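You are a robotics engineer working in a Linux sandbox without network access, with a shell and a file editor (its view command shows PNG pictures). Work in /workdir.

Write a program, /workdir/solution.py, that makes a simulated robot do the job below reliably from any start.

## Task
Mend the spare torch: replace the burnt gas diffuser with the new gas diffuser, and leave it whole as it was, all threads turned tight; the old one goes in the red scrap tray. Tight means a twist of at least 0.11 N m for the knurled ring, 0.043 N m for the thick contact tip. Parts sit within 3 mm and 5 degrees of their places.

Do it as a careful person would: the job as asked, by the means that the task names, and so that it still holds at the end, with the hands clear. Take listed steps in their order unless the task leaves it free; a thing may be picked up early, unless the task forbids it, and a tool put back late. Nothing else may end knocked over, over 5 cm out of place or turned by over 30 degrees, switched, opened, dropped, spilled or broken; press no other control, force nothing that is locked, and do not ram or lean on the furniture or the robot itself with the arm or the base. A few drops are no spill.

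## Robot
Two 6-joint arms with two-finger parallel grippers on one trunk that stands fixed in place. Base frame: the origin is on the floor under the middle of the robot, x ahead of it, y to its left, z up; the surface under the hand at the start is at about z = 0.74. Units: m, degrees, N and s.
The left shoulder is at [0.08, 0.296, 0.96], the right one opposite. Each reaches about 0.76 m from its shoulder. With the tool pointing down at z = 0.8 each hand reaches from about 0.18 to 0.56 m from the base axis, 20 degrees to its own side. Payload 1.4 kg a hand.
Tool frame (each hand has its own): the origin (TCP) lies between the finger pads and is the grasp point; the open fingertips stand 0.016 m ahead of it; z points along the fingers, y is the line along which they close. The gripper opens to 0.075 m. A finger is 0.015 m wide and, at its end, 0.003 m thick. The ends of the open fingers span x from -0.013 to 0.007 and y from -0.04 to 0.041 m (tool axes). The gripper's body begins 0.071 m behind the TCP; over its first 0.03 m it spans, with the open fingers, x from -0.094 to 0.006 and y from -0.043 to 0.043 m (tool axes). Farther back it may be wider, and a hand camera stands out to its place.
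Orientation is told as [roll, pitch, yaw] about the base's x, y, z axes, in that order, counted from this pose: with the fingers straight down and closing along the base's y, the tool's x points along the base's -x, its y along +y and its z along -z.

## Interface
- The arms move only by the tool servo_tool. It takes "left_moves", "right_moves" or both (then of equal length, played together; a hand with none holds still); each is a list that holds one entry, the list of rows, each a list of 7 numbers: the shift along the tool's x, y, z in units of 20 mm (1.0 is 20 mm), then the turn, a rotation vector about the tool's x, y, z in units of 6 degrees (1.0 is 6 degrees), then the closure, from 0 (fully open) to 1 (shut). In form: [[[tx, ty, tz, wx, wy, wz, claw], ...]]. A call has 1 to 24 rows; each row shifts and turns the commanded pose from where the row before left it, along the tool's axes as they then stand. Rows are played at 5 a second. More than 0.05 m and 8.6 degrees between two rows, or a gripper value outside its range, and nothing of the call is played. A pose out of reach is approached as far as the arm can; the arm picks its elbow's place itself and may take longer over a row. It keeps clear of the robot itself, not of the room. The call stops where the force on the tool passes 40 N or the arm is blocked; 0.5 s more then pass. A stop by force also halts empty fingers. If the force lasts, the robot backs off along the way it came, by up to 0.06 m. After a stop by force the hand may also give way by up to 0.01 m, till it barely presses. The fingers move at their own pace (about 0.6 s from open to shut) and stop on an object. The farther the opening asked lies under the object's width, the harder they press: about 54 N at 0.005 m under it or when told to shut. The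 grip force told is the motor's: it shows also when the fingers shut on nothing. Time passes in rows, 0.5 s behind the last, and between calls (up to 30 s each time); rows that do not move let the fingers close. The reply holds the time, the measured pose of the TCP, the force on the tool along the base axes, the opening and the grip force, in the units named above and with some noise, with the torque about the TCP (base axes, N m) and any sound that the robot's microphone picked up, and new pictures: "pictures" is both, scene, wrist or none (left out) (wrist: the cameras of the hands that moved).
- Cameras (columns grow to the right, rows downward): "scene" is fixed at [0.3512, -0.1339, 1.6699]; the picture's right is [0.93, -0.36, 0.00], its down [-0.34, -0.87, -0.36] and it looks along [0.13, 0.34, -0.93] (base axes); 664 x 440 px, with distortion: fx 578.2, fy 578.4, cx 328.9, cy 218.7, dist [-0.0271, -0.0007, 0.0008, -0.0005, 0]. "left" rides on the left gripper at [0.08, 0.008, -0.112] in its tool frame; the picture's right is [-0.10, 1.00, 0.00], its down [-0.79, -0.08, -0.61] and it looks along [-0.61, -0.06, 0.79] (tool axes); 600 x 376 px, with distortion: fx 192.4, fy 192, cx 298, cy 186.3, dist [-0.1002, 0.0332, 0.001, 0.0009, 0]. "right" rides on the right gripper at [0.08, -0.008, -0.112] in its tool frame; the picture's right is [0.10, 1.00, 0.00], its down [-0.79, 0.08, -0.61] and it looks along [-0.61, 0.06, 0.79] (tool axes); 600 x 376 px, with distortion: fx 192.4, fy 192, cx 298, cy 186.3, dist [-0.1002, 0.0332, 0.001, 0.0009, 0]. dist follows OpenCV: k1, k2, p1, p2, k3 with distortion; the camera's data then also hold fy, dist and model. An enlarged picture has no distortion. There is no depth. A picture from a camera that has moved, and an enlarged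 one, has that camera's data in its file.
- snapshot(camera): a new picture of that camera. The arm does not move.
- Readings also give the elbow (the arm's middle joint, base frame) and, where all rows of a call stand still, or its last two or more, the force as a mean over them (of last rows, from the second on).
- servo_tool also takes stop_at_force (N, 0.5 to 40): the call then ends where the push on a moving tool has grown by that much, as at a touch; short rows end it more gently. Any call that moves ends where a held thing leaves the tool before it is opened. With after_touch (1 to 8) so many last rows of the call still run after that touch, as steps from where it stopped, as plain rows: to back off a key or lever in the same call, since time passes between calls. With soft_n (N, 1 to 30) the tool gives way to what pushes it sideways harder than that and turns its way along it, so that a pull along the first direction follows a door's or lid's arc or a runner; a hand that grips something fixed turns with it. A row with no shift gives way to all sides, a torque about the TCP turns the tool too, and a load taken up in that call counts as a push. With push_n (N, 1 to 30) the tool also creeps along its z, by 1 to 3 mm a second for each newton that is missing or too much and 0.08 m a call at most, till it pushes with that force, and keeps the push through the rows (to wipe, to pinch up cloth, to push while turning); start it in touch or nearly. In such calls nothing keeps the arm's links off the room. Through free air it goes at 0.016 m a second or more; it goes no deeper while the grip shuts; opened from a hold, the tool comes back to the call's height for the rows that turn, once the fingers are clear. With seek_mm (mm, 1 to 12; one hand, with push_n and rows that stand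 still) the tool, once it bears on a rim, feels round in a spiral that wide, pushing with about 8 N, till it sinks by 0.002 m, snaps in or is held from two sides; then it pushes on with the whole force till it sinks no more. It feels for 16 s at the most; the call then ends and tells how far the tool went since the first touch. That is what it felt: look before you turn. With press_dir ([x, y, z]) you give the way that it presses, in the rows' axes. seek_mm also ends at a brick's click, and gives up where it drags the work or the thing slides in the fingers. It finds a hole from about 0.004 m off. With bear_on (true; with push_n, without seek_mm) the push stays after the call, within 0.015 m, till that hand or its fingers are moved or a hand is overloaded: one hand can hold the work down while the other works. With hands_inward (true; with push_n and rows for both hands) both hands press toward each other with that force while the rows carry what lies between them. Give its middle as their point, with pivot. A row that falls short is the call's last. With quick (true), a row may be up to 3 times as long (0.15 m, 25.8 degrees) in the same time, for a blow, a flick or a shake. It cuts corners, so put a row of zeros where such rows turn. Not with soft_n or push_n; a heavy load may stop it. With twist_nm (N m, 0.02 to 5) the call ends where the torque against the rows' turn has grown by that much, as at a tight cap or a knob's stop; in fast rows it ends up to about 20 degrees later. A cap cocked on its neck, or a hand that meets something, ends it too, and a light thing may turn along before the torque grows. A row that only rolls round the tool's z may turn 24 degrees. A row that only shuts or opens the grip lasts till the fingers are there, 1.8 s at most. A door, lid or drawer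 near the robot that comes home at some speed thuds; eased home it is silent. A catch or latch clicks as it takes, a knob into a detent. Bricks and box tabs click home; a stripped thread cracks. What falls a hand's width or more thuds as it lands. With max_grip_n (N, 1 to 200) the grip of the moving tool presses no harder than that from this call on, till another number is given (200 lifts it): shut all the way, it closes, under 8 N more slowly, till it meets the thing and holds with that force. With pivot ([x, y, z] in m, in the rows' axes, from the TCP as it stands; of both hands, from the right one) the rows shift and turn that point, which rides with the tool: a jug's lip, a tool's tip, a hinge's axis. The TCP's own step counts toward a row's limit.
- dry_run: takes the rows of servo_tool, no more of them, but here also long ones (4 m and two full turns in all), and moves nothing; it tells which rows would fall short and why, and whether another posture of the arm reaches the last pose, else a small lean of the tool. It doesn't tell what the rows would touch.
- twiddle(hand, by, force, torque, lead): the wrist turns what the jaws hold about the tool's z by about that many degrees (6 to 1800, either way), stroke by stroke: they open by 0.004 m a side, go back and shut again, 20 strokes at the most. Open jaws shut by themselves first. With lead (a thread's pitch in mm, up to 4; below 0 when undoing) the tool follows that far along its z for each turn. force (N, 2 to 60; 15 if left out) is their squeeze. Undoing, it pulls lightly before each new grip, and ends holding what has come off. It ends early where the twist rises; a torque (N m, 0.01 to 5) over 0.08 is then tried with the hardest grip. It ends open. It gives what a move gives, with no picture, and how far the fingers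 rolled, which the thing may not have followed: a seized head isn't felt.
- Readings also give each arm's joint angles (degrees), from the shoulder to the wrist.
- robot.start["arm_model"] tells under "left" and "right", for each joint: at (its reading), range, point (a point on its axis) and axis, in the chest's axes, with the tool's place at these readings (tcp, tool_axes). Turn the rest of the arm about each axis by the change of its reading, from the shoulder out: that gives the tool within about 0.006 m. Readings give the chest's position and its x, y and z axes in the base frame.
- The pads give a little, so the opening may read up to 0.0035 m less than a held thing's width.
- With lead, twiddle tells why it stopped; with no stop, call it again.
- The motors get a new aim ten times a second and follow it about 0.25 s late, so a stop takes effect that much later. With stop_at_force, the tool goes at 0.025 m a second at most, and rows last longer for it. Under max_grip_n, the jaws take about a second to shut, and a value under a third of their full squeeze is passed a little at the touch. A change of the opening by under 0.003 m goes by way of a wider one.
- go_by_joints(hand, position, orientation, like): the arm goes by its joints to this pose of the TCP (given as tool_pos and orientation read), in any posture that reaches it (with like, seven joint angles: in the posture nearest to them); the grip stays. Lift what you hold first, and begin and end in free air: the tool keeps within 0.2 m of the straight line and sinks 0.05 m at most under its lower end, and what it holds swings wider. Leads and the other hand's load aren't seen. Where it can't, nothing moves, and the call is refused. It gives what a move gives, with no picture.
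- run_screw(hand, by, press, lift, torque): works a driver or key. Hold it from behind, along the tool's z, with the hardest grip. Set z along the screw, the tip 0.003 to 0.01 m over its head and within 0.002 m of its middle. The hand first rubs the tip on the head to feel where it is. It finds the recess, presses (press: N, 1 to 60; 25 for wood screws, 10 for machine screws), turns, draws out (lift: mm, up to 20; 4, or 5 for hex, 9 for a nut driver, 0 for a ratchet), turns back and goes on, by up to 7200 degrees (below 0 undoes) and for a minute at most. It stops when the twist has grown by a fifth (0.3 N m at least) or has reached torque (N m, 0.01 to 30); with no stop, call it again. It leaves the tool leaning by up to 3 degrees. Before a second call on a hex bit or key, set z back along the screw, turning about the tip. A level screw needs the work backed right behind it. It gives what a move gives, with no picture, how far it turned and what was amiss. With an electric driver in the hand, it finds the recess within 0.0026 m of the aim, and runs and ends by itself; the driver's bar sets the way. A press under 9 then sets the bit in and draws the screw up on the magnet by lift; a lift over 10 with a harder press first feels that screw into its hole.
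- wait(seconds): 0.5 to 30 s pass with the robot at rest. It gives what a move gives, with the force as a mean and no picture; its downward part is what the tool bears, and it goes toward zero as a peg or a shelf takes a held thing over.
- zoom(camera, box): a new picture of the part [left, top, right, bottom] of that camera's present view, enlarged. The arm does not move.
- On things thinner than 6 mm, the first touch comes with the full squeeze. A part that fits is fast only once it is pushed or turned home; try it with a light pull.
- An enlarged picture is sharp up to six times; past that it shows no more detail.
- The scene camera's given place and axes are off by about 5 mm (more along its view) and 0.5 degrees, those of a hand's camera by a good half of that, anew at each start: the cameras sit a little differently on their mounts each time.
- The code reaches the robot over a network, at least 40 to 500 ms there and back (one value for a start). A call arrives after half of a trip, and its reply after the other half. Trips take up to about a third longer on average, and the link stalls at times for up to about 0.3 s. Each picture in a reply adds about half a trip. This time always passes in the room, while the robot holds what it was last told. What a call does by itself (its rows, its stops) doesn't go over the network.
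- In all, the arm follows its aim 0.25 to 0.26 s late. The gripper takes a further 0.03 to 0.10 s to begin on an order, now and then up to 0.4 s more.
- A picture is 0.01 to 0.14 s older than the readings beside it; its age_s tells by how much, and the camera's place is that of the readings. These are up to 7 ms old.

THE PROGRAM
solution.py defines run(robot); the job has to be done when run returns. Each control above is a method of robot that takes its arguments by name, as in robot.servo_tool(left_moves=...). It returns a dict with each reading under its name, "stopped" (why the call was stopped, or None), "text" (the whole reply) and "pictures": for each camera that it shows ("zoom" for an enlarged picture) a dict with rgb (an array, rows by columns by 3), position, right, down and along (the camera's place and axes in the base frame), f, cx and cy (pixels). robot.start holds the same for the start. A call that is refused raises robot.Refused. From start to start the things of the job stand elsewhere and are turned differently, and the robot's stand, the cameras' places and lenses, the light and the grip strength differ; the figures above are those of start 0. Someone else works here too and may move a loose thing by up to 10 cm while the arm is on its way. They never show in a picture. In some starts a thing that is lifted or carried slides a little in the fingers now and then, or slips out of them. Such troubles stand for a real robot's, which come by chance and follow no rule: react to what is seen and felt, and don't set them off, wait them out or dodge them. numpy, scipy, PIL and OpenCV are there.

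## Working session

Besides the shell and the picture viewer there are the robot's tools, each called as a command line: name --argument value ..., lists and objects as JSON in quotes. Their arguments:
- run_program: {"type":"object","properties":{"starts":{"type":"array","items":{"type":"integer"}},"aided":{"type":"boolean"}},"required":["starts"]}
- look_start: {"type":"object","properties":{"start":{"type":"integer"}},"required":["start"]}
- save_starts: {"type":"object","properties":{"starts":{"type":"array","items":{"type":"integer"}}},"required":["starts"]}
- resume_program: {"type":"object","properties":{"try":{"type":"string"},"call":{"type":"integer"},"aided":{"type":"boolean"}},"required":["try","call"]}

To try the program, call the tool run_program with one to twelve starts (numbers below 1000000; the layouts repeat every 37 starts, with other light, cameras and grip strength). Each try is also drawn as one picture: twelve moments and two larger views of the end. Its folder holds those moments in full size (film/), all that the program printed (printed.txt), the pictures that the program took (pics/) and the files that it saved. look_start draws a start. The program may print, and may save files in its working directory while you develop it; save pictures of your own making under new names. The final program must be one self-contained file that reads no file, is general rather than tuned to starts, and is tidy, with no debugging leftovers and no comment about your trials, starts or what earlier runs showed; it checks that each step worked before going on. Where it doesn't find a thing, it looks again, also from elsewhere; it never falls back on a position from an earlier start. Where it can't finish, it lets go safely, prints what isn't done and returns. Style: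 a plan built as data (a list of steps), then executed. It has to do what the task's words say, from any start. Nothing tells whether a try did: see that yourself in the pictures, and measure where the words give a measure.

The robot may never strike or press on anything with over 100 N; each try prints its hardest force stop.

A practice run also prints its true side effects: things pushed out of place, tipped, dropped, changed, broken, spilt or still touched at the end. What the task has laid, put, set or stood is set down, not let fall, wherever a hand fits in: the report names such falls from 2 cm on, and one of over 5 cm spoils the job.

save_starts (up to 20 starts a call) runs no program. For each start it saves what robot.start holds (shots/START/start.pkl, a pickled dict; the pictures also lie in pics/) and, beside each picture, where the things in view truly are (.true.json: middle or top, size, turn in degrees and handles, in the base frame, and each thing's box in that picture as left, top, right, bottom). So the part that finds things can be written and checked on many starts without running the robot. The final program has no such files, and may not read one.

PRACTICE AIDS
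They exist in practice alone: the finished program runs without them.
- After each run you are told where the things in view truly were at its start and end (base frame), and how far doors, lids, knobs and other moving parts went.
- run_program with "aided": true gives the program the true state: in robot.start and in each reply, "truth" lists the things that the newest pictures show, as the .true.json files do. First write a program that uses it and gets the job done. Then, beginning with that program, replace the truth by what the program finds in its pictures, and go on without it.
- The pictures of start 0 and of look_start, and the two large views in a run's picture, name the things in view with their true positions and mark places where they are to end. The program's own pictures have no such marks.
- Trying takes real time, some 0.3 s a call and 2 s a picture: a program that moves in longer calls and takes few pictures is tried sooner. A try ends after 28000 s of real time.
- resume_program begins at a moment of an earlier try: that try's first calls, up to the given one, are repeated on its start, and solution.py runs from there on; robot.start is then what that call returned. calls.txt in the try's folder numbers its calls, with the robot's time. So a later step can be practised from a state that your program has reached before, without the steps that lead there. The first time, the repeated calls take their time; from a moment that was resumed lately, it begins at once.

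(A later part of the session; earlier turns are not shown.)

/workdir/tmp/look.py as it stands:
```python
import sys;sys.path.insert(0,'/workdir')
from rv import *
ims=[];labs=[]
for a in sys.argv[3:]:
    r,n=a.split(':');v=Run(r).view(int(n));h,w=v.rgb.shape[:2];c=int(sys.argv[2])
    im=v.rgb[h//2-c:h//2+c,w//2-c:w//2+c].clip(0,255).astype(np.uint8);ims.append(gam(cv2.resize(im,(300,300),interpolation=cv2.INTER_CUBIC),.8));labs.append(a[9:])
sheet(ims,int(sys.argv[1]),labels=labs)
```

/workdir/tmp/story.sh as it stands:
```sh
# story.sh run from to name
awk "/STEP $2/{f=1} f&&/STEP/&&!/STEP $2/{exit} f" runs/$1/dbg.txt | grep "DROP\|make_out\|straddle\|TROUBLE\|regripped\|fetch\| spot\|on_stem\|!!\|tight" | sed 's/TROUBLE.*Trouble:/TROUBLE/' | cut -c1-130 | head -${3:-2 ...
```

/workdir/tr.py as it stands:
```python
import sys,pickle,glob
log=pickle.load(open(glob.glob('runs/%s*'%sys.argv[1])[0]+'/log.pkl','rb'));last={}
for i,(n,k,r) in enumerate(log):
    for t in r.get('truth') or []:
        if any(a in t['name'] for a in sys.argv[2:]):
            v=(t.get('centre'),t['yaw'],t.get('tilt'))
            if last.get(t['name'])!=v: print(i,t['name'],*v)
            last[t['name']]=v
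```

run_program --starts '[382,383,371,378,379,381,384,409]' --aided true

```text
start 382: the program ran to its end; ended at 1493 s after 906 calls; force stops 0; side effects: tn tip is still touched; picture: runs/044_start382/film.png
truly, at the start (base frame, m): new gas diffuser middle [0.493, -0.019, 0.761], turned 60.0 degrees; thick contact tip middle [0.452, 0.1, 0.852], turned -90.0 degrees; copper nozzle middle [0.452, 0.1, 0.831], turned -90.0 degrees; scrap top [0.379, -0.104, 0.752], turned 122.0 degrees; red scrap tray middle [0.378, -0.104, 0.76], turned 122.0 degrees; spare torch neck middle [0.505, 0.1, 0.795], turned -90.0 degrees; torch parts board middle [0.52, 0.1, 0.751], turned -90.0 degrees
truly, at the end (base frame, m): new gas diffuser middle [0.451, 0.1, 0.814], turned 67.0 degrees; knurled ring middle [0.451, 0.1, 0.831], turned -19.0 degrees; thick contact tip middle [0.451, 0.1, 0.856], turned 114.0 degrees; copper nozzle middle [0.342, 0.36, 0.783], turned -51.0 degrees; burnt gas diffuser middle [0.377, -0.108, 0.762], turned -115.0 degrees; scrap top [0.378, -0.104, 0.752], turned 122.0 degrees; spare torch neck middle [0.503, 0.1, 0.795], turned -90.0 degrees; torch parts board middle [0.52, 0.1, 0.751], turned -90.0 degrees; red scrap tray middle [0.377, -0.104, 0.76], turned 122.0 degrees; torch leaflet middle [0.814, 0.032, 0.873], turned -92.0 degrees
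3 contact tip True 330s; flipped; 8 knurled ring True 58s; 9 knurled ring True 110s; 10 contact tip True 377s

start 383: the program ran to its end; ended at 1089 s after 563 calls; force stops 0; side effects: tn tip is still touched; picture: runs/044_start383/film.png
truly, at the start (base frame, m): new gas diffuser middle [0.497, -0.1, 0.761], turned -148.0 degrees; thick contact tip middle [0.452, 0.1, 0.852], turned -90.0 degrees; copper nozzle middle [0.452, 0.1, 0.831], turned -90.0 degrees; scrap top [0.416, -0.121, 0.754], turned -80.0 degrees; red scrap tray middle [0.416, -0.121, 0.762], turned -80.0 degrees; spare torch neck middle [0.505, 0.1, 0.795], turned -90.0 degrees; torch parts board middle [0.52, 0.1, 0.751], turned -90.0 degrees
truly, at the end (base frame, m): new gas diffuser middle [0.452, 0.1, 0.814], turned -142.0 degrees; knurled ring middle [0.451, 0.1, 0.831], turned 19.0 degrees; thick contact tip middle [0.451, 0.1, 0.856], turned -21.0 degrees; copper nozzle middle [0.343, 0.36, 0.783], turned -50.0 degrees; burnt gas diffuser middle [0.416, -0.124, 0.765], turned -114.0 degrees; scrap top [0.416, -0.121, 0.754], turned -80.0 degrees; spare torch neck middle [0.504, 0.1, 0.795], turned -90.0 degrees; torch parts board middle [0.52, 0.1, 0.751], turned -90.0 degrees; red scrap tray middle [0.416, -0.121, 0.762], turned -80.0 degrees; torch leaflet middle [0.815, 0.076, 0.873], turned -93.0 degrees
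3 contact tip True 19s; flipped; 8 knurled ring True 84s; 9 knurled ring True 170s; 10 contact tip True 117s

start 371: the program ran to its end; ended at 1516 s after 942 calls; force stops 0; side effects: tn tip is still touched; picture: runs/044_start371/film.png
truly, at the start (base frame, m): new gas diffuser middle [0.379, 0.052, 0.751], turned 153.0 degrees; thick contact tip middle [0.452, 0.1, 0.852], turned -90.0 degrees; copper nozzle middle [0.452, 0.1, 0.831], turned -90.0 degrees; scrap top [0.46, -0.135, 0.754], turned -90.0 degrees; red scrap tray middle [0.46, -0.135, 0.762], turned -90.0 degrees; spare torch neck middle [0.505, 0.1, 0.795], turned -90.0 degrees; torch parts board middle [0.52, 0.1, 0.751], turned -90.0 degrees
truly, at the end (base frame, m): new gas diffuser middle [0.452, 0.099, 0.814], turned 149.0 degrees; knurled ring middle [0.452, 0.1, 0.831], turned 111.0 degrees; thick contact tip middle [0.452, 0.1, 0.856], turned 171.0 degrees; copper nozzle middle [0.342, 0.358, 0.783], turned -55.0 degrees; burnt gas diffuser middle [0.463, -0.141, 0.765], turned -112.0 degrees; scrap top [0.46, -0.135, 0.754], turned -90.0 degrees; spare torch neck middle [0.505, 0.1, 0.795], turned -90.0 degrees; torch parts board middle [0.52, 0.1, 0.751], turned -90.0 degrees; red scrap tray middle [0.46, -0.135, 0.762], turned -90.0 degrees; torch leaflet middle [0.79, 0.028, 0.873], turned -88.0 degrees
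3 contact tip True 280s; 8 knurled ring True 639s; 9 knurled ring True 115s; 10 contact tip True 77s

start 378: the program ran to its end; ended at 1385 s after 731 calls; force stops 0; side effects: tn tip is still touched; picture: runs/044_start378/film.png
truly, at the start (base frame, m): new gas diffuser middle [0.34, -0.04, 0.751], turned -81.0 degrees; thick contact tip middle [0.452, 0.1, 0.852], turned -90.0 degrees; copper nozzle middle [0.452, 0.1, 0.831], turned -90.0 degrees; scrap top [0.46, -0.135, 0.754], turned -90.0 degrees; spare torch neck middle [0.505, 0.1, 0.795], turned -90.0 degrees; red scrap tray middle [0.46, -0.135, 0.762], turned -90.0 degrees; torch parts board middle [0.52, 0.1, 0.751], turned -90.0 degrees
truly, at the end (base frame, m): new gas diffuser middle [0.451, 0.1, 0.814], turned -56.0 degrees; knurled ring middle [0.451, 0.1, 0.831], turned -125.0 degrees; thick contact tip middle [0.451, 0.1, 0.856], turned 2.0 degrees; copper nozzle middle [0.341, 0.36, 0.783], turned -45.0 degrees; burnt gas diffuser middle [0.463, -0.14, 0.765], turned -120.0 degrees; scrap top [0.46, -0.135, 0.754], turned -90.0 degrees; spare torch neck middle [0.503, 0.1, 0.795], turned -90.0 degrees; torch parts board middle [0.52, 0.1, 0.751], turned -90.0 degrees; red scrap tray middle [0.46, -0.135, 0.762], turned -90.0 degrees; torch leaflet middle [0.788, 0.08, 0.873], turned -88.0 degrees
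3 contact tip True 225s; 8 knurled ring True 128s; 9 knurled ring True 151s; 10 contact tip True 312s

start 379: the program ran to its end; ended at 866 s after 446 calls; force stops 1, the hardest at 40 N; side effects: none; picture: runs/044_start379/film.png
truly, at the start (base frame, m): new gas diffuser middle [0.443, 0.05, 0.761], turned 141.0 degrees; thick contact tip middle [0.452, 0.15, 0.852], turned -90.0 degrees; copper nozzle middle [0.452, 0.15, 0.831], turned -90.0 degrees; scrap top [0.401, -0.06, 0.754], turned -153.0 degrees; red scrap tray middle [0.401, -0.06, 0.762], turned -153.0 degrees; spare torch neck middle [0.505, 0.15, 0.795], turned -90.0 degrees; torch parts board middle [0.52, 0.15, 0.751], turned -90.0 degrees
truly, at the end (base frame, m): new gas diffuser middle [0.452, 0.15, 0.814], turned 146.0 degrees; thick contact tip middle [0.441, 0.216, 0.781], turned 30.0 degrees; copper nozzle middle [0.341, 0.41, 0.783], turned -52.0 degrees; burnt gas diffuser middle [0.404, -0.064, 0.765], turned -114.0 degrees; scrap top [0.401, -0.06, 0.754], turned -153.0 degrees
3 contact tip True 18s; 8 knurled ring False 358s

start 381: the program ran to its end; ended at 544 s after 327 calls; force stops 0; side effects: none; picture: runs/044_start381/film.png
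truly, at the start (base frame, m): new gas diffuser middle [0.456, 0.005, 0.761], turned -108.0 degrees; thick contact tip middle [0.452, 0.1, 0.852], turned -90.0 degrees; copper nozzle middle [0.452, 0.1, 0.831], turned -90.0 degrees; scrap top [0.427, -0.113, 0.754], turned -156.0 degrees; red scrap tray middle [0.427, -0.113, 0.762], turned -156.0 degrees; spare torch neck middle [0.504, 0.1, 0.795], turned -90.0 degrees; torch parts board middle [0.52, 0.1, 0.751], turned -90.0 degrees
truly, at the end (base frame, m): new gas diffuser middle [0.452, 0.101, 0.814], turned -98.0 degrees; knurled ring middle [0.21, 0.149, 0.748], turned -27.0 degrees; thick contact tip middle [0.438, 0.193, 0.769], turned 13.0 degrees; copper nozzle middle [0.341, 0.36, 0.783], turned -52.0 degrees; burnt gas diffuser middle [0.429, -0.118, 0.765], turned -113.0 degrees; scrap top [0.427, -0.113, 0.754], turned -156.0 degrees
3 contact tip True 17s; 8 knurled ring False 45s

start 384: the program ran to its end; ended at 727 s after 488 calls; force stops 0; side effects: tn tip is still touched; picture: runs/044_start384/film.png
truly, at the start (base frame, m): new gas diffuser middle [0.376, 0.049, 0.751], turned 22.0 degrees; thick contact tip middle [0.452, 0.1, 0.852], turned -90.0 degrees; copper nozzle middle [0.452, 0.1, 0.831], turned -90.0 degrees; scrap top [0.386, -0.062, 0.752], turned 133.0 degrees; red scrap tray middle [0.385, -0.062, 0.761], turned 133.0 degrees; spare torch neck middle [0.504, 0.1, 0.795], turned -90.0 degrees; torch parts board middle [0.52, 0.1, 0.751], turned -90.0 degrees
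truly, at the end (base frame, m): new gas diffuser middle [0.452, 0.1, 0.814], turned 3.0 degrees; knurled ring middle [0.451, 0.1, 0.831], turned -75.0 degrees; thick contact tip middle [0.451, 0.1, 0.856], turned 15.0 degrees; copper nozzle middle [0.341, 0.36, 0.783], turned -50.0 degrees; burnt gas diffuser middle [0.382, -0.065, 0.763], turned -114.0 degrees; scrap top [0.385, -0.062, 0.752], turned 133.0 degrees; spare torch neck middle [0.504, 0.1, 0.795], turned -90.0 degrees; torch parts board middle [0.52, 0.1, 0.751], turned -90.0 degrees; red scrap tray middle [0.384, -0.062, 0.761], turned 133.0 degrees; torch leaflet middle [0.797, 0.049, 0.873], turned -91.0 degrees
3 contact tip True 15s; 8 knurled ring True 96s; 9 knurled ring True 103s; 10 contact tip True 88s

start 409: the program ran to its end; ended at 795 s after 476 calls; force stops 0; side effects: none; picture: runs/044_start409/film.png
truly, at the start (base frame, m): new gas diffuser middle [0.566, -0.071, 0.761], turned -139.0 degrees; thick contact tip middle [0.502, 0.05, 0.852], turned -90.0 degrees; copper nozzle middle [0.502, 0.05, 0.831], turned -90.0 degrees; scrap top [0.51, -0.185, 0.754], turned -90.0 degrees; red scrap tray middle [0.51, -0.185, 0.762], turned -90.0 degrees; spare torch neck middle [0.555, 0.05, 0.795], turned -90.0 degrees; torch parts board middle [0.57, 0.05, 0.751], turned -90.0 degrees
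truly, at the end (base frame, m): new gas diffuser middle [0.502, 0.049, 0.814], turned -142.0 degrees; knurled ring middle [0.482, 0.054, 0.77], turned -98.0 degrees; thick contact tip middle [0.486, 0.153, 0.769], turned -153.0 degrees; copper nozzle middle [0.392, 0.309, 0.783], turned -59.0 degrees; burnt gas diffuser middle [0.512, -0.187, 0.765], turned -139.0 degrees; scrap top [0.51, -0.185, 0.754], turned -90.0 degrees
3 contact tip True 20s; 8 knurled ring False 233s
```

```bash
cd /workdir && for s in 379 381 409 371; do echo "== $s"; sh tmp/story.sh 044_start$s "8 " 400 | grep -v "make_out.* 0\.[0-4][0-9]*$\|make_out.* 0$\|fetch\| spot\|dropped\|thud" | cut -c1-125 | head -11; done; for s in 382 383; do echo $s $(python3 tr.py 044_start$s ring | awk '{t=int(($NF+22)/45)*45; if(t!=l)print $1":"$NF; l=t}'); sh tmp/story.sh 044_start$s "8 " 12 | grep "make_out\|straddle" | cut -c1-125; done
```

```text
== 379
#287 p87 546s DROP knurled ring [-49.45 39.96 108.66]
#308 p97 580s make_out left knurled ring [40.5 -55.5 11.8] [32.77 -44.64 22.51] [-0.79 -0.62 0.01] 0.693
#313 p102 580s straddle left -6.3 [0. 24. 0.] 62.2 True
#318 p104 603s TROUBLE the fallen knurled ring is not to be had
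#359 p126 684s make_out left knurled ring [32.77 -44.64 11.8 ] [27.11 -36.55 34.28] [-0.82 -0.58 -0. ] 0.685
#360 p127 684s make_out left knurled ring [42. -55.5 11.8] [32.68 -45.16 22.62] [-0.83 -0.55 -0.01] 0.654
#361 p128 684s make_out left knurled ring [39. -52.5 11.8] [31.66 -44.34 23.63] [-0.83 -0.56 -0. ] 0.654
#365 p132 684s straddle right -5.11 [0. 24. 0.] -7.91 True
#371 p132 713s !! servo_tool stopped in row 8 (right hand): the force on the tool passed its limit at 40 N (the readings are 
#372 p132 714s TROUBLE a move ended early (stopped in row 8 (right hand): the force on the tool passed its limit at 40 N (the
#403 p152 774s make_out left knurled ring [27.11 -36.55 11.8 ] [26.52 -36.56 34.61] [-0.84 -0.55 0. ] 0.74
== 381
#309 p88 520s DROP knurled ring [-50.75 39.86 109.15]
#321 p92 532s make_out scene knurled ring [-241.5 49.5 -10. ] [-242.41 48.97 -1.79] [-0.44 -0.9 0.03] 0.798
#321 p92 532s straddle left -26.3 [0. -0. 0.] -69.6 True
#321 p92 532s TROUBLE the fallen knurled ring is not to be had
#323 p94 532s make_out scene knurled ring [-242.41 48.97 -10. ] [-242.42 48.68 -1.4 ] [-0.44 -0.9 0.03] 0.767
#323 p94 532s straddle right -31.6 [0. -0. 0.] -7.14 True
#323 p94 532s TROUBLE the fallen knurled ring is not to be had
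#325 p96 532s make_out scene knurled ring [-242.42 48.68 -10. ] [-243.03 46.3 8.22] [-0.44 -0.9 0.01] 0.769
#325 p96 532s straddle left -24.8 [0. -0. 0.] -69 True
#325 p96 532s TROUBLE the fallen knurled ring is not to be had
#327 p98 532s make_out scene knurled ring [-243.03 46.3 -10. ] [-242.36 48.69 -1.38] [-0.44 -0.9 0.03] 0.77
== 409
#342 p99 571s TROUBLE the knurled ring is not where it was
#349 p103 577s make_out scene knurled ring [-114. -6. -10.] [-113.54 -5.4 -4. ] [-0. -0. 1.] 0.635
#351 p105 577s make_out scene knurled ring [-24. 100.5 0. ] [-15.24 103.13 19.08] [-0.86 0.52 -0. ] 0.629
#374 p113 619s DROP knurled ring [-29.47 0.25 107.59]
#384 p115 631s make_out scene knurled ring [-31.83 2.3 11.8 ] [-19.18 -8.67 17.8 ] [-0. -0. 1.] 0.577
#386 p117 631s make_out scene knurled ring [-19.5 -9. 11.8] [-22.04 -11. 31.44] [-0.99 0.14 0.02] 0.853
#386 p117 631s straddle left -1.18 [0. 24. 0.] 23.2 True
#393 p119 646s make_out left knurled ring [-22.04 -11. 11.8 ] [-20.44 -7.74 20.19] [0.99 -0.14 0. ] 0.649
#393 p119 646s straddle left 0.55 [0. -0. 0.] 23.1 True
#415 p120 696s TROUBLE the knurled ring is not in the fingers
#423 p122 705s on_stem scene knurled ring [-1.89 -2.95 77.36] 0.438 0.405
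== 371
#441 p126 718s DROP knurled ring [-7.56 5.33 108.76]
#451 p128 730s on_stem scene knurled ring [-2.5 2.41 77.69] 0.527 0.377
#452 p129 730s make_out scene knurled ring [-10.06 5.32 11.8 ] [-3.86 -3.69 31.05] [-0.28 -0.96 -0.05] 0.536
#453 p130 730s make_out scene knurled ring [-154.5 25.5 -10. ] [-154.85 24.79 -4. ] [0. -0. 1.] 0.749
#544 p154 895s regripped [8. -0.2 1.4 0.4 -41.8 -0.3] [-101.1 180.1 -6.1 47.8 -30.2 0.4] foot [-96.73 184.51 -0.9 ] [-0. 0.5 
#555 p156 914s TROUBLE the knurled ring does not run true on its thread
#560 p158 921s make_out scene knurled ring [-100.43 180.92 -10. ] [-103.63 182.29 -1.22] [-0.01 -1. 0.02] 0.867
#560 p158 921s straddle left 14.3 [0. 12. 0.] 90.8 True
#566 p160 933s make_out left knurled ring [-103.63 182.29 -10. ] [-103.7 181.89 -1.63] [-0.03 -1. 0.01] 0.757
#566 p160 933s straddle left 14.3 [0. 12. 0.] 90.1 True
#590 p162 976s regripped [6.9 -0.9 2.5 0.1 -41.7 -0.2] [-99.9 182.6 -6.5 48.3 -30.3 0.1] foot [-96.15 185.43 -0.9 ] [-0. -0.4
382 501:72 548:18
#514 p134 865s make_out scene knurled ring [-101.26 180.55 -10. ] [-97.74 175.21 8. ] [-0.1 -1. 0. ] 0.899
#514 p134 865s straddle left 12.2 [0. 12. 0.] 91.4 True
#520 p136 876s make_out left knurled ring [-97.74 175.21 -10. ] [-97.52 181.36 -2.15] [-0.1 -0.99 0.02] 0.749
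#520 p136 876s straddle left 12.3 [0. 12. 0.] 90.2 True
#561 p142 948s make_out scene knurled ring [-98.52 178.16 -10. ] [-97.38 179.62 -4. ] [-0. -0. 1.] 0.898
383 296:71 341:18
#309 p89 621s make_out scene knurled ring [-100.26 181.08 -10. ] [-102.75 182.28 9.62] [-0.15 -0.99 0. ] 0.873
#309 p89 621s straddle left 12.4 [0. 12. 0.] 88.6 True
#315 p91 634s make_out left knurled ring [-102.75 182.28 -10. ] [-101.4 182.65 -1.92] [-0.17 -0.99 0.02] 0.757
#315 p91 634s straddle left 12.4 [0. 12. 0.] 87.9 True
#355 p97 717s make_out scene knurled ring [-96.82 181.3 -10. ] [-97.43 181.45 -4. ] [-0. -0. 1.] 0.749
```

```bash
cd /workdir && awk '/^#36[5-9]|^#37[0-2]/' runs/044_start379/dbg.txt | cut -c1-420; python3 tr.py 044_start379 ring | tail -2;  awk '/^#39[3-9]|^#4[01]/' runs/044_start409/dbg.txt | grep -v "settle\|locate" | cut -c1-160; sh tmp/story.sh 044_start409 "8 " 400 | grep TROUBLE | cut -c1-100 | tail -3; python3 tr.py 044_start409 ring | tail -8; python3 tmp/look.py 4 187 044_start379:97 044_start379:104 044_start379:103 044_start409:117 044_start409:119 044_start409:120 044_start409:122 044_start409:124
```

```text
#365 p132 684s make_out left knurled ring [-36. 138. 0.] [-25.68 146.72 9.06] [-0. -1. 0.07] 0.332
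#365 p132 684s tray [-50.47 -210.3 56. 46. 28. 27.76] True
#365 p132 684s straddle right -5.11 [0. 24. 0.] -7.91 True
#371 p132 713s !! servo_tool stopped in row 8 (right hand): the force on the tool passed its limit at 40 N (the readings are from after the stop); the commanded pose is now the measured one ['stopped in row 8 (right hand): the force on the tool passed its limit at 40 N (the readings are from after the stop); the commanded pose is now the measured one']
#372 p132 714s TROUBLE y([*aims, *[aims[-1]] * hold]) ~~~~~~~~~^^^^^^^^^^^^^^^^^^^^^^^^^^^^^ File "solution.py", line 824, in play raise Trouble("a move ended early (%s)" % (reply["stopped"] or "out of reach")) <run_path>.Trouble: a move ended early (stopped in row 8 (right hand): the force on the tool passed its limit at 40 N (the readings are from after the stop); the commanded pose is now the measured one)
288 knurled ring [0.107, 0.18, 0.655] -108.0 151
289 knurled ring [0.045, 0.177, 0.052] -110.0 180
#393 p119 646s make_out left knurled ring [-22.04 -11. 11.8 ] [-20.44 -7.74 20.19] [0.99 -0.14 0. ] 0.649
#393 p119 646s straddle left 0.55 [0. -0. 0.] 23.1 True
#405 p120 675s slid [-20.44 -7.74 15.8 ] [-22.9 -7.7 55.6 -7.8 -0.7 -0. ] foot [-22.88 -7.71 55.59] [0.2 -1.4 11.1] 0.08 34.9 0.8
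#406 p120 677s slid [-20.44 -7.74 49.4 ] [-23.8 -7.1 56.3 -8. 0.7 0. ] foot [-23.84 -7.12 56.3 ] [-5.8 2.8 3.6] 0.07 35 0.3
#407 p120 679s slid [-20.44 -7.74 43.2 ] [-23.1 -6.3 55.5 -8. 0.3 0.6] foot [-23.09 -6.34 55.47] [-0.4 -1.5 11.9] 0.05 35 0
#408 p120 682s slid [-20.44 -7.74 37. ] [-23.4 -6.9 55. -8. 0.2 0.4] foot [-23.41 -6.93 54.96] [-1.8 -0.5 13.9] 0.08 35 0.2
#410 p120 686s slid [-20.44 -7.74 15.8 ] [-22.2 -0.8 54. -7.5 0.1 0.7] foot [-22.17 -0.85 54. ] [-1.2 1.7 20.8] 0.09 22.2 1.5
#411 p120 688s slid [-20.44 -7.74 47.85] [-21.9 -1. 56. -7.5 0.4 0.9] foot [-21.94 -0.96 56. ] [-6.3 5. 5.8] 0.07 22.2 1.4
#412 p120 691s slid [-20.44 -7.74 41.69] [-22.2 -1. 55.7 -7.6 0.4 0.9] foot [-22.19 -0.98 55.68] [-1. 2.2 10.8] 0.04 22.4 1.1
#413 p120 693s slid [-20.44 -7.74 35.53] [-22.2 -0.9 55.2 -7.6 0.4 1. ] foot [-22.16 -0.91 55.19] [0.4 1.1 14.9] 0.07 22.4 1.1
#415 p120 696s TROUBLE self.tumble(*self.pick_up(part)) ~~~~~~~~~~~~^^^^^^ File "solution.py", line 1641, in pick_up hand.pinch(part) ~~~~~~~~~~^^^^^^ File "sol
#415 p120 696s TROUBLE the knurled ring is not in the fingers
#445 p128 746s TROUBLE the knurled ring is not in the fingers
#470 p134 785s TROUBLE the knurled ring is not in the fingers
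340 knurled ring [0.388, 0.046, 0.746] -71.0 0
369 knurled ring [0.387, 0.046, 0.764] -71.0 0
372 knurled ring [0.386, 0.047, 0.865] -71.0 1
374 knurled ring [0.471, 0.049, 0.864] -65.0 0
375 knurled ring [0.481, 0.041, 0.77] -98.0 90
376 knurled ring [0.481, 0.042, 0.77] -98.0 90
402 knurled ring [0.482, 0.042, 0.77] -98.0 90
445 knurled ring [0.482, 0.054, 0.77] -98.0 90
```

View /workdir/tmp/m.png

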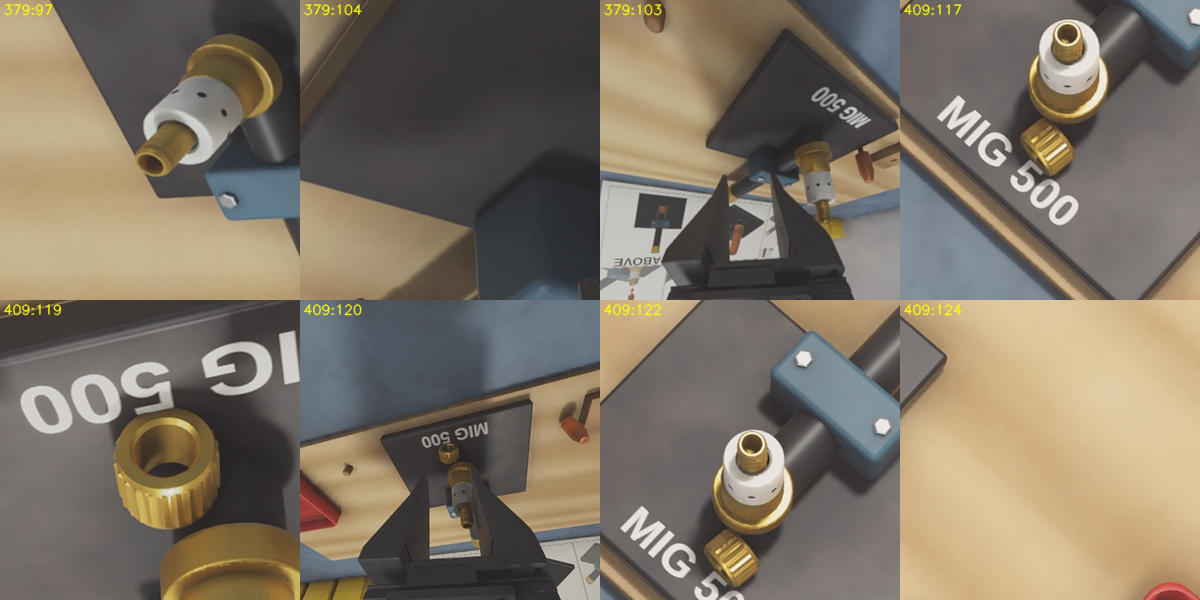

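```bash
cd /workdir && wc -l src/*.py && cat src/f_job.py
```

```text
   86 src/a_base.py
  209 src/b_view.py
  313 src/c_parts.py
  361 src/d_arm.py
   58 src/dev.py
  411 src/e_hand.py
  445 src/f_job.py
 1883 total


# ---------------------------------------------------------------- the job

BOARD_BLOCKS = [Block(0.068, 0, 0.12, 0.31, 0), Block(0.01, 0, 0.055, 0.07, PLATE_TOP)]
HOLDER = Block(*HOLE[:2], 0.018, 0.018, HOLE[2])
PEGS = [Block(-0.015, 0.204, 0.005, 0.005, 0.02), Block(-0.016, -0.123, 0.005, 0.005, 0.02)]
POSTER = Block(0.37, 0, 0.1, 0.25, 0.3)
RESTS = {NOZZLE: (-0.11, 0.26), RING: (-0.10, 0.08)}
LOOKOUTS = np.array([(-0.02, 0.17, 0.17), (-0.2, 0.1, 0.17), (-0.2, 0.38, 0.17), (-0.02, -0.17, 0.17),
                     (-0.2, -0.2, 0.17)])
ATTEMPT_TURNS = (0, 0, 40, -40, 70, -70, 20, -20)


class Job:
    """The state of the work: each part is on the torch, loose on the bench or in a hand."""

    def __init__(self, robot):
        self.robot, self.mishaps = robot, (Trouble, robot.Refused, ValueError, cv2.error)
        self.hands = [Hand(robot, "left"), Hand(robot, "right")]
        self.overview = self.tray = self.fallen = None
        self.mounted, self.loose, self.scrapped = {NOZZLE, TIP, RING, BURNT}, {}, False

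    @property
    def main(self):
        """The hand that works at the torch."""
        return self.hands[0]

    @property
    def stem(self):
        top = max([STEM_TOP] + [part.seat + part.height for part in self.mounted])
        return Block(*self.main.plate[:2], 0.015, 0.015, top)

    @property
    def neck(self):
        x, y, yaw = self.main.plate
        return Block(*carry(pose([x, y, 0], yaw), (0.085, 0, 0))[:2], 0.07, 0.03, 0.055, yaw)

    @property
    def trunk(self):
        return Block(*self.main.base[:2, 3], 0.165, 0.4, 0.5, angles(self.main.base)[0])

    @property
    def things(self):
        """What stands on and at the bench, as blocks."""
        parts = [Block(x, y, part.radius, part.radius, z + part.height) for part, (x, y, z) in self.loose.items()]
        return [self.stem, self.neck, self.trunk, HOLDER, *PEGS, POSTER, self.tray, *parts]

    @property
    def blocks(self):
        return BOARD_BLOCKS + self.things

    @property
    def cruise(self):
        """A height above everything on the bench."""
        return self.stem.top + 0.018

    def place_of(self, part):
        return self.main.on_torch(part) if part in self.mounted else self.loose[part]

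    def free_place(self, near):
        """A place on the table with room around it."""
        grid = level_grid((-0.2, -0.09, -0.3, 0.3), TABLE, 0.01)
        grid = grid[distances(grid, self.things) > 0.06]
        return grid[np.linalg.norm(grid[:, :2] - near[:2], axis=1).argmin()]

    def before(self, hands):
        """A free place in easy reach of some hands."""
        return self.free_place(np.mean([hand.shoulder for hand in hands], 0) + [0.3, 0, 0])

    def rest_of(self, part):
        if part in RESTS:
            return self.free_place(np.multiply(RESTS[part], [1, np.sign(self.main.shoulder[1])]))
        return HOLE if part is TIP else self.before(self.hands)

    # -- looking

    def views(self, near):
        """Pictures of the bench: by the fixed camera, then by the hands' cameras from ever farther places."""
        self.stand_clear()
        if self.overview is None:
            self.overview = Overview(self.robot)
            for hand in self.hands:
                hand.base = inverse(self.overview.bench)
            self.hands.sort(key=lambda hand: np.linalg.norm(hand.shoulder))
        view = self.overview.whole_view()
        plate = self.overview.find_plate(view)
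        for hand in self.hands:
            hand.expect(plate)
        yield self.overview, view
        for place in sorted(LOOKOUTS, key=lambda place: np.linalg.norm(place - near)):
            hand = min(self.hands, key=lambda hand: np.linalg.norm(hand.shoulder - place))
            hand.grip, hand.turn = leaning(-25), 0.0
            yield hand, self.go(hand, hand.drawn_in(place, 0.36))

    def finds(self, part, camera, view):
        """Looks closely where a part was last and wherever a view suggests it, and notes its place."""
        last = [self.loose[part]] if part in self.loose else []
        seat = self.main.on_torch(part)
        if last and np.hypot(*(last[0] - seat)[:2]) < 0.03 and camera.sees_on_stem(part, seat):
            del self.loose[part]
            self.mounted.add(part)
            return True
        earlier = self.overview.first_view if last and camera is self.overview else None
        standing, lying = (likely_places(view, part, TABLE_AREA if last else WORK_AREA, heights, earlier)
                           for heights in ((0.2 * part.height, 0.8 * part.height), (part.radius, part.radius)))
        places, sightings = last + standing[:1] + lying + standing[1:], [(FAIR_FIT, None)]
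        while places and best(sightings)[0] < SURE_FIT:
            share, middle = camera.make_out(part, places[0])
            if distances(middle[:3, 3], [self.stem, self.neck]) > part.radius * middle[2, 2]:
                sightings.append((share, middle))
            places = [place for place in places if np.linalg.norm(place - places[0]) > 0.004]
        middle = best(sightings)[1]
        if middle is not None:
            self.loose[part], self.fallen = floor_under(middle[:3, 3]), middle if middle[2, 2] < 0.9 else None
        return middle is not None

    # -- taking and putting

    def go(self, hand, place):
        """Takes the foot of what a hand holds or aims at to a place, with the other hand out of the way."""
        for other in self.hands:
            if other is not hand:
                other.park()
        if not hand.calibrated:
            hand.calibrate()
        hand.travel(hand.holding(place), self.cruise)
        return hand.locate()

    def take(self, hand, part, grip, turn):
        """Grips a part where it stands."""
        hand.grip, hand.turn = grip, turn
        place = self.place_of(part)
        clear = UP * (max(place[2] + part.height, STEM_TOP * (part in self.mounted)) + 0.012 - part.hold)
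        self.go(hand, place * [1, 1, 0] + clear)
        hand.open(part.width + GAPE)
        place = self.place_of(part) if part in self.mounted else hand.spot(part, place, 0.008)
        if place is None or (part in self.mounted and not hand.sees_on_stem(part, place)):
            raise Trouble("the %s is not where it was" % part.name)
        hand.settle(hand.holding(place * [1, 1, 0] + clear), (2.5, 2.5, 4), 2)
        hand.move(hand.holding(place + 0.002 * UP), stride=0.008)
        hand.approach(place)
        hand.grasp(part, place)

    def lift(self, hand):
        """Draws what the hand grips straight up, until it is free."""
        part = hand.part
        self.mounted.discard(part)
        place = self.loose.pop(part, None)
        hand.slide(hand.on_stem(self.cruise) if place is None else place + 0.018 * UP)
        hand.locate()
        hand.inspect()

    def fetch(self, part, goal, hands):
        """Has one of some hands hold a part free, with a grip that will serve at a goal."""
        if part.turns:
            self.unscrew(part)
        for hand in hands:
            if hand.part is part:
                return hand
        for hand in [self.main] if part in self.mounted else hands:
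            places = [self.place_of(part), goal] + [hand.on_stem(STEM_TOP)] * (part in self.mounted)
            merit, grip = hand.best_grip(part, places, self.blocks)
            hand.note("fetch", hand.name, part.name, merit, angles(grip))  # dev
            if merit > -2:
                self.take(hand, part, grip, hand.best_turn(part, grip, places[0], self.blocks)[1])
                self.lift(hand)
                return hand
        between = self.before(self.hands)
        if np.linalg.norm(goal - between) < 0.05 or np.linalg.norm(self.place_of(part) - between) < 0.05:
            raise Trouble("no hand can get at the %s" % part.name)
        self.put(part, between)
        return self.fetch(part, goal, hands)

    def carry(self, part, goal, hands):
        """Brings a part over a goal. Returns the hand, and what it sees from there."""
        hand = self.fetch(part, goal, hands)
        hand.turn = hand.best_turn(part, hand.grip, goal, self.blocks)[1]
        view = self.go(hand, goal + 0.016 * UP)
        hand.inspect()
        return hand, view

    def leave(self, hand):
        """Lets the part go and lifts the hand off it."""
        hand.feel()
        part, place = hand.part, hand.foot
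        hand.release()
        if part not in self.mounted:
            self.loose[part] = floor_under(place)
        hand.move(hand.holding(place + UP * (part.height - part.hold + 0.008)), stride=0.008)
        hand.locate()

    def put(self, part, place):
        hand, _ = self.carry(part, place, self.hands)
        if place is HOLE:
            hand.enter(HOLE, 0.001)
        hand.set_down(floor_under(place))
        if place is HOLE and hand.foot[2] > floor_under(place)[2] + 0.003:
            raise Trouble("the %s does not go down into its holder" % part.name)
        self.leave(hand)
        seen = hand.spot(part, self.loose[part], 0.008)
        if seen is None:
            raise Trouble("the %s does not stand where it was put" % part.name)
        self.loose[part] = seen

    def put_in_tray(self, part):
        for _ in range(3):
            aimed = np.array([self.tray.x, self.tray.y, self.tray.top])
            hand, view = self.carry(part, aimed, self.hands)
            tray = find_tray(view)
            hand.note("tray", tray and np.array(tray) * [1e3, 1e3, 1e3, 1e3, 1e3, 1])  # dev
            if tray is None:
                break
            self.tray = tray
            if np.hypot(*(aimed[:2] - tray[:2])) < 0.018:
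                hand.set_down(floor_under(aimed) + 0.003 * UP)
                self.leave(hand)
                return
        raise Trouble("the tray is not where it was")

    # -- after trouble

    def let_go(self):
        """Empties the hands after some trouble: what they carry is set down, and what is in its thread stays."""
        for hand in self.hands:
            part = hand.part
            if part is None:
                continue
            hand.reset_aim()
            if hand.holds and part not in self.mounted and not hand.in_thread:
                try:
                    self.set_aside(part)
                except Trouble:
                    if hand.holds:
                        hand.lay_down()
            if hand.part:
                if part not in self.mounted:
                    self.loose[part] = floor_under(hand.foot)
                hand.release()

    def pick_up(self, part):
        """Grips the fallen part across its middle. Returns the hand, and whether the top is on its camera's side."""
        middle = self.fallen
        _, hand = best((hand.best_straddle(part, middle, self.blocks)[0] + 4 * hand.calibrated - 8 * hand.misses, hand)
                       for hand in self.hands)
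        hand.misses += 1
        for sure in (False, True):
            merit, hand.grip, hand.turn, handy = hand.best_straddle(part, middle, self.blocks)
            hand.note("straddle", hand.name, merit, angles(hand.grip), hand.turn, handy)  # dev
            if merit < -15 or middle[2, 2] > 0.9:
                break
            above = middle[:3, 3] + UP * (part.radius + 0.02)
            self.go(hand, above)
            hand.open(part.width + GAPE)
            if sure:
                hand.settle(hand.holding(above), (2.5, 1.5, 4), 2)
                hand.set_down(floor_under(above) + 0.002 * UP)
                if hand.foot[2] > middle[2, 3]:
                    hand.open(part.width + GAPE / 4)
                    hand.set_down(floor_under(above) + 0.002 * UP)
                hand.pinch(part)
                hand.misses = 0
                del self.loose[part]
                return hand, handy
            share, middle = hand.make_out(part, floor_under(above))
            if share < FAIR_FIT:
                break
        raise Trouble("the fallen %s is not to be had" % part.name)

    def tumble(self, hand, handy=True):
        """Lays what a hand holds on a free place, grips it again leaning far over, and tips it by a quarter turn:
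        a lying part comes to stand. One that lies the wrong way round for this is only turned about."""
        part = hand.part
        place = self.before([hand])
        hand.turn = hand.best_turn(part, leaning(30), place, self.blocks)[1] if handy else SWEEP - 5
        self.go(hand, place + 0.016 * UP)
        hand.set_down(place + 0.002 * UP)
        if handy:
            place = floor_under(hand.foot)
            hand.release()
            self.loose[part], hand.grip = place, leaning(30)
            lying = pose(place, angles(hand.hand)[0]) @ pose([part.height / 2, 0, part.radius], 0, -90)
            beside = place + 0.007 * (part is TIP) * lying[:3, 2]
            hand.move(shifted(hand.hand, 0.007 * UP), hand.holding(beside + 0.008 * UP), swing=4)
            hand.set_down(beside + 0.003 * UP)
            hand.pinch(part)
            del self.loose[part]
            hand.grip = inverse(hand.hand) @ lying @ pose([0, 0, 0], 0, 18 * part.stubby)
            hand.tell("regripped", show(hand.grip))  # dev
            if part is TIP:
                return self.put(part, HOLE)
            hand.turn = hand.best_turn(part, hand.grip, place, self.blocks)[1]
            self.go(hand, place + 0.016 * UP)
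            hand.set_down(place + 0.002 * UP)
        return self.leave(hand)

    def reject(self, part):
        """Gives up on the thread of the part in the hand. The ring may be upside down, so it is turned over."""
        if part is RING:
            self.tumble(self.main)
        raise Trouble("the %s does not run true on its thread" % part.name)

    def recover(self, part):
        """Looks around, and stands the part up again if it has fallen over."""
        for _ in range(4):
            self.survey(part)
            if self.fallen is None:
                return
            self.tumble(*self.pick_up(part))
        raise Trouble("the %s does not stand" % part.name)

    # -- the steps

    def survey(self, part):
        tray, found, self.scrapped, self.fallen = None, part in self.mounted, False, None
        for camera, view in self.views(self.loose.get(part, HOLE)):
            seen = find_tray(view)
            if seen and BURNT in self.loose and holds_scrap(view, seen):
                self.scrapped = True
            tray = tray or seen
            found = found or (part is BURNT and self.scrapped) or self.finds(part, camera, view)
            if tray and found:
                self.main.note("tray", np.array(tray) * [1e3, 1e3, 1e3, 1e3, 1e3, 1], self.scrapped)  # dev
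                self.tray = tray
                return
        raise Trouble("the %s is nowhere to be seen" % ("red tray" if found else part.name))

    def set_aside(self, part):
        if part not in self.loose:
            self.put(part, self.rest_of(part))

    def unscrew(self, part):
        if part in self.mounted:
            if self.main.part is not part:
                self.take(self.main, part, pose(-part.hold * UP), -SWEEP)
            self.main.unscrew()
            self.lift(self.main)

    def scrap(self, part):
        if not self.scrapped:
            self.put_in_tray(part)
        self.survey(part)
        if not self.scrapped:
            raise Trouble("the %s is not in the tray" % part.name)

    def fit(self, part):
        """Puts a part on the stem. A threaded one that was only to be had aslant is first gripped anew."""
        hand = self.fetch(part, self.main.on_stem(STEM_TOP), [self.main])
        if part.turns and angles(hand.grip)[1] > 10:
            self.set_aside(part)
            self.fetch(part, hand.on_stem(STEM_TOP), [hand])
        hand.turn = 0
        self.go(hand, hand.on_stem(self.cruise))
        if not hand.sees_plate:
            raise Trouble("the torch is not where it was")
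        hand.inspect()
        for height, play in part.ledges:
            hand.enter(hand.on_stem(height), play)
        snapped = part is NOZZLE and hand.press_home()
        if part is not NOZZLE:
            hand.set_down(hand.on_stem(part.seat + PITCH * part.turns))
        if part.turns and not hand.start_thread():
            self.lift(hand)
            self.reject(part)
        hand.feel()
        self.mounted.add(part)
        if not part.turns:
            self.leave(hand)
            seen = hand.spot(part, self.place_of(part), 0.0008, 0.004)
            if seen is None or not (snapped or abs(seen[2] - part.seat) < 0.0028):
                raise Trouble("the %s does not sit on its seat" % part.name)

    def tighten(self, part):
        if part not in self.mounted:
            self.fit(part)
        if self.main.part is not part:
            self.take(self.main, part, pose(-part.hold * UP), SWEEP)
        if not self.main.tighten():
            self.unscrew(part)
            self.reject(part)
        self.leave(self.main)

    def stand_clear(self, _=None):
        for hand in self.hands:
            hand.park()

    def calm_down(self):
        """Empties the hands and takes them away, as far as that can be done."""
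        for action in (self.let_go, self.let_go, self.stand_clear, self.stand_clear):
            try:
                action()
            except self.mishaps as trouble:
                note("TROUBLE", traceback.format_exc()[-400:])  # dev
                print("Could not take the hands clear yet: %s." % trouble)

    def does(self, step):
        """Does a step; after any trouble it empties the hands, looks around and begins anew from another side."""
        for attempt, turn in enumerate(ATTEMPT_TURNS):
            for hand in self.hands:
                hand.favoured = turn
            try:
                if attempt:
                    self.recover(step.part)
                step.action(self, step.part)
                return True
            except self.mishaps as trouble:
                note("TROUBLE", traceback.format_exc()[-400:])  # dev
                print("Could not %s yet: %s." % (step.words, trouble))
                self.calm_down()
        return False


Step = namedtuple("Step", "words action part")

PLAN = [
    Step("find the torch, the tray and the new diffuser", Job.survey, NEW),
    Step("pull the nozzle off", Job.set_aside, NOZZLE),
    Step("unscrew the contact tip", Job.unscrew, TIP),
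    Step("stand the contact tip in its holder", Job.set_aside, TIP),
    Step("unscrew the knurled ring", Job.unscrew, RING),
    Step("set the knurled ring aside", Job.set_aside, RING),
    Step("put the burnt diffuser in the scrap tray", Job.scrap, BURNT),
    Step("slide the new diffuser on", Job.fit, NEW),
    Step("start the knurled ring on its thread", Job.fit, RING),
    Step("tighten the knurled ring", Job.tighten, RING),
    Step("start the contact tip in its thread", Job.fit, TIP),
    Step("tighten the contact tip", Job.tighten, TIP),
    Step("press the nozzle on", Job.fit, NOZZLE),
    Step("see that the burnt diffuser is still in the tray", Job.scrap, BURNT),
    Step("take the hands clear", Job.stand_clear, NOZZLE),
]


def run(robot):
    job = Job(robot)
    job, first = restore(BLOB) if "BLOB" in globals() else (job, 0)  # dev
    for number, step in enumerate(PLAN):
        if number < first: continue  # dev
        checkpoint("s%d" % number, (job, number))  # dev
        note("STEP", number, step.words)  # dev
        if "HOOK" in globals(): HOOK(job, number)  # dev
        if not job.does(step):
            print("Not done: %s." % "; ".join(step.words for step in PLAN[number:]))
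            return
    print("The torch is mended.")
```

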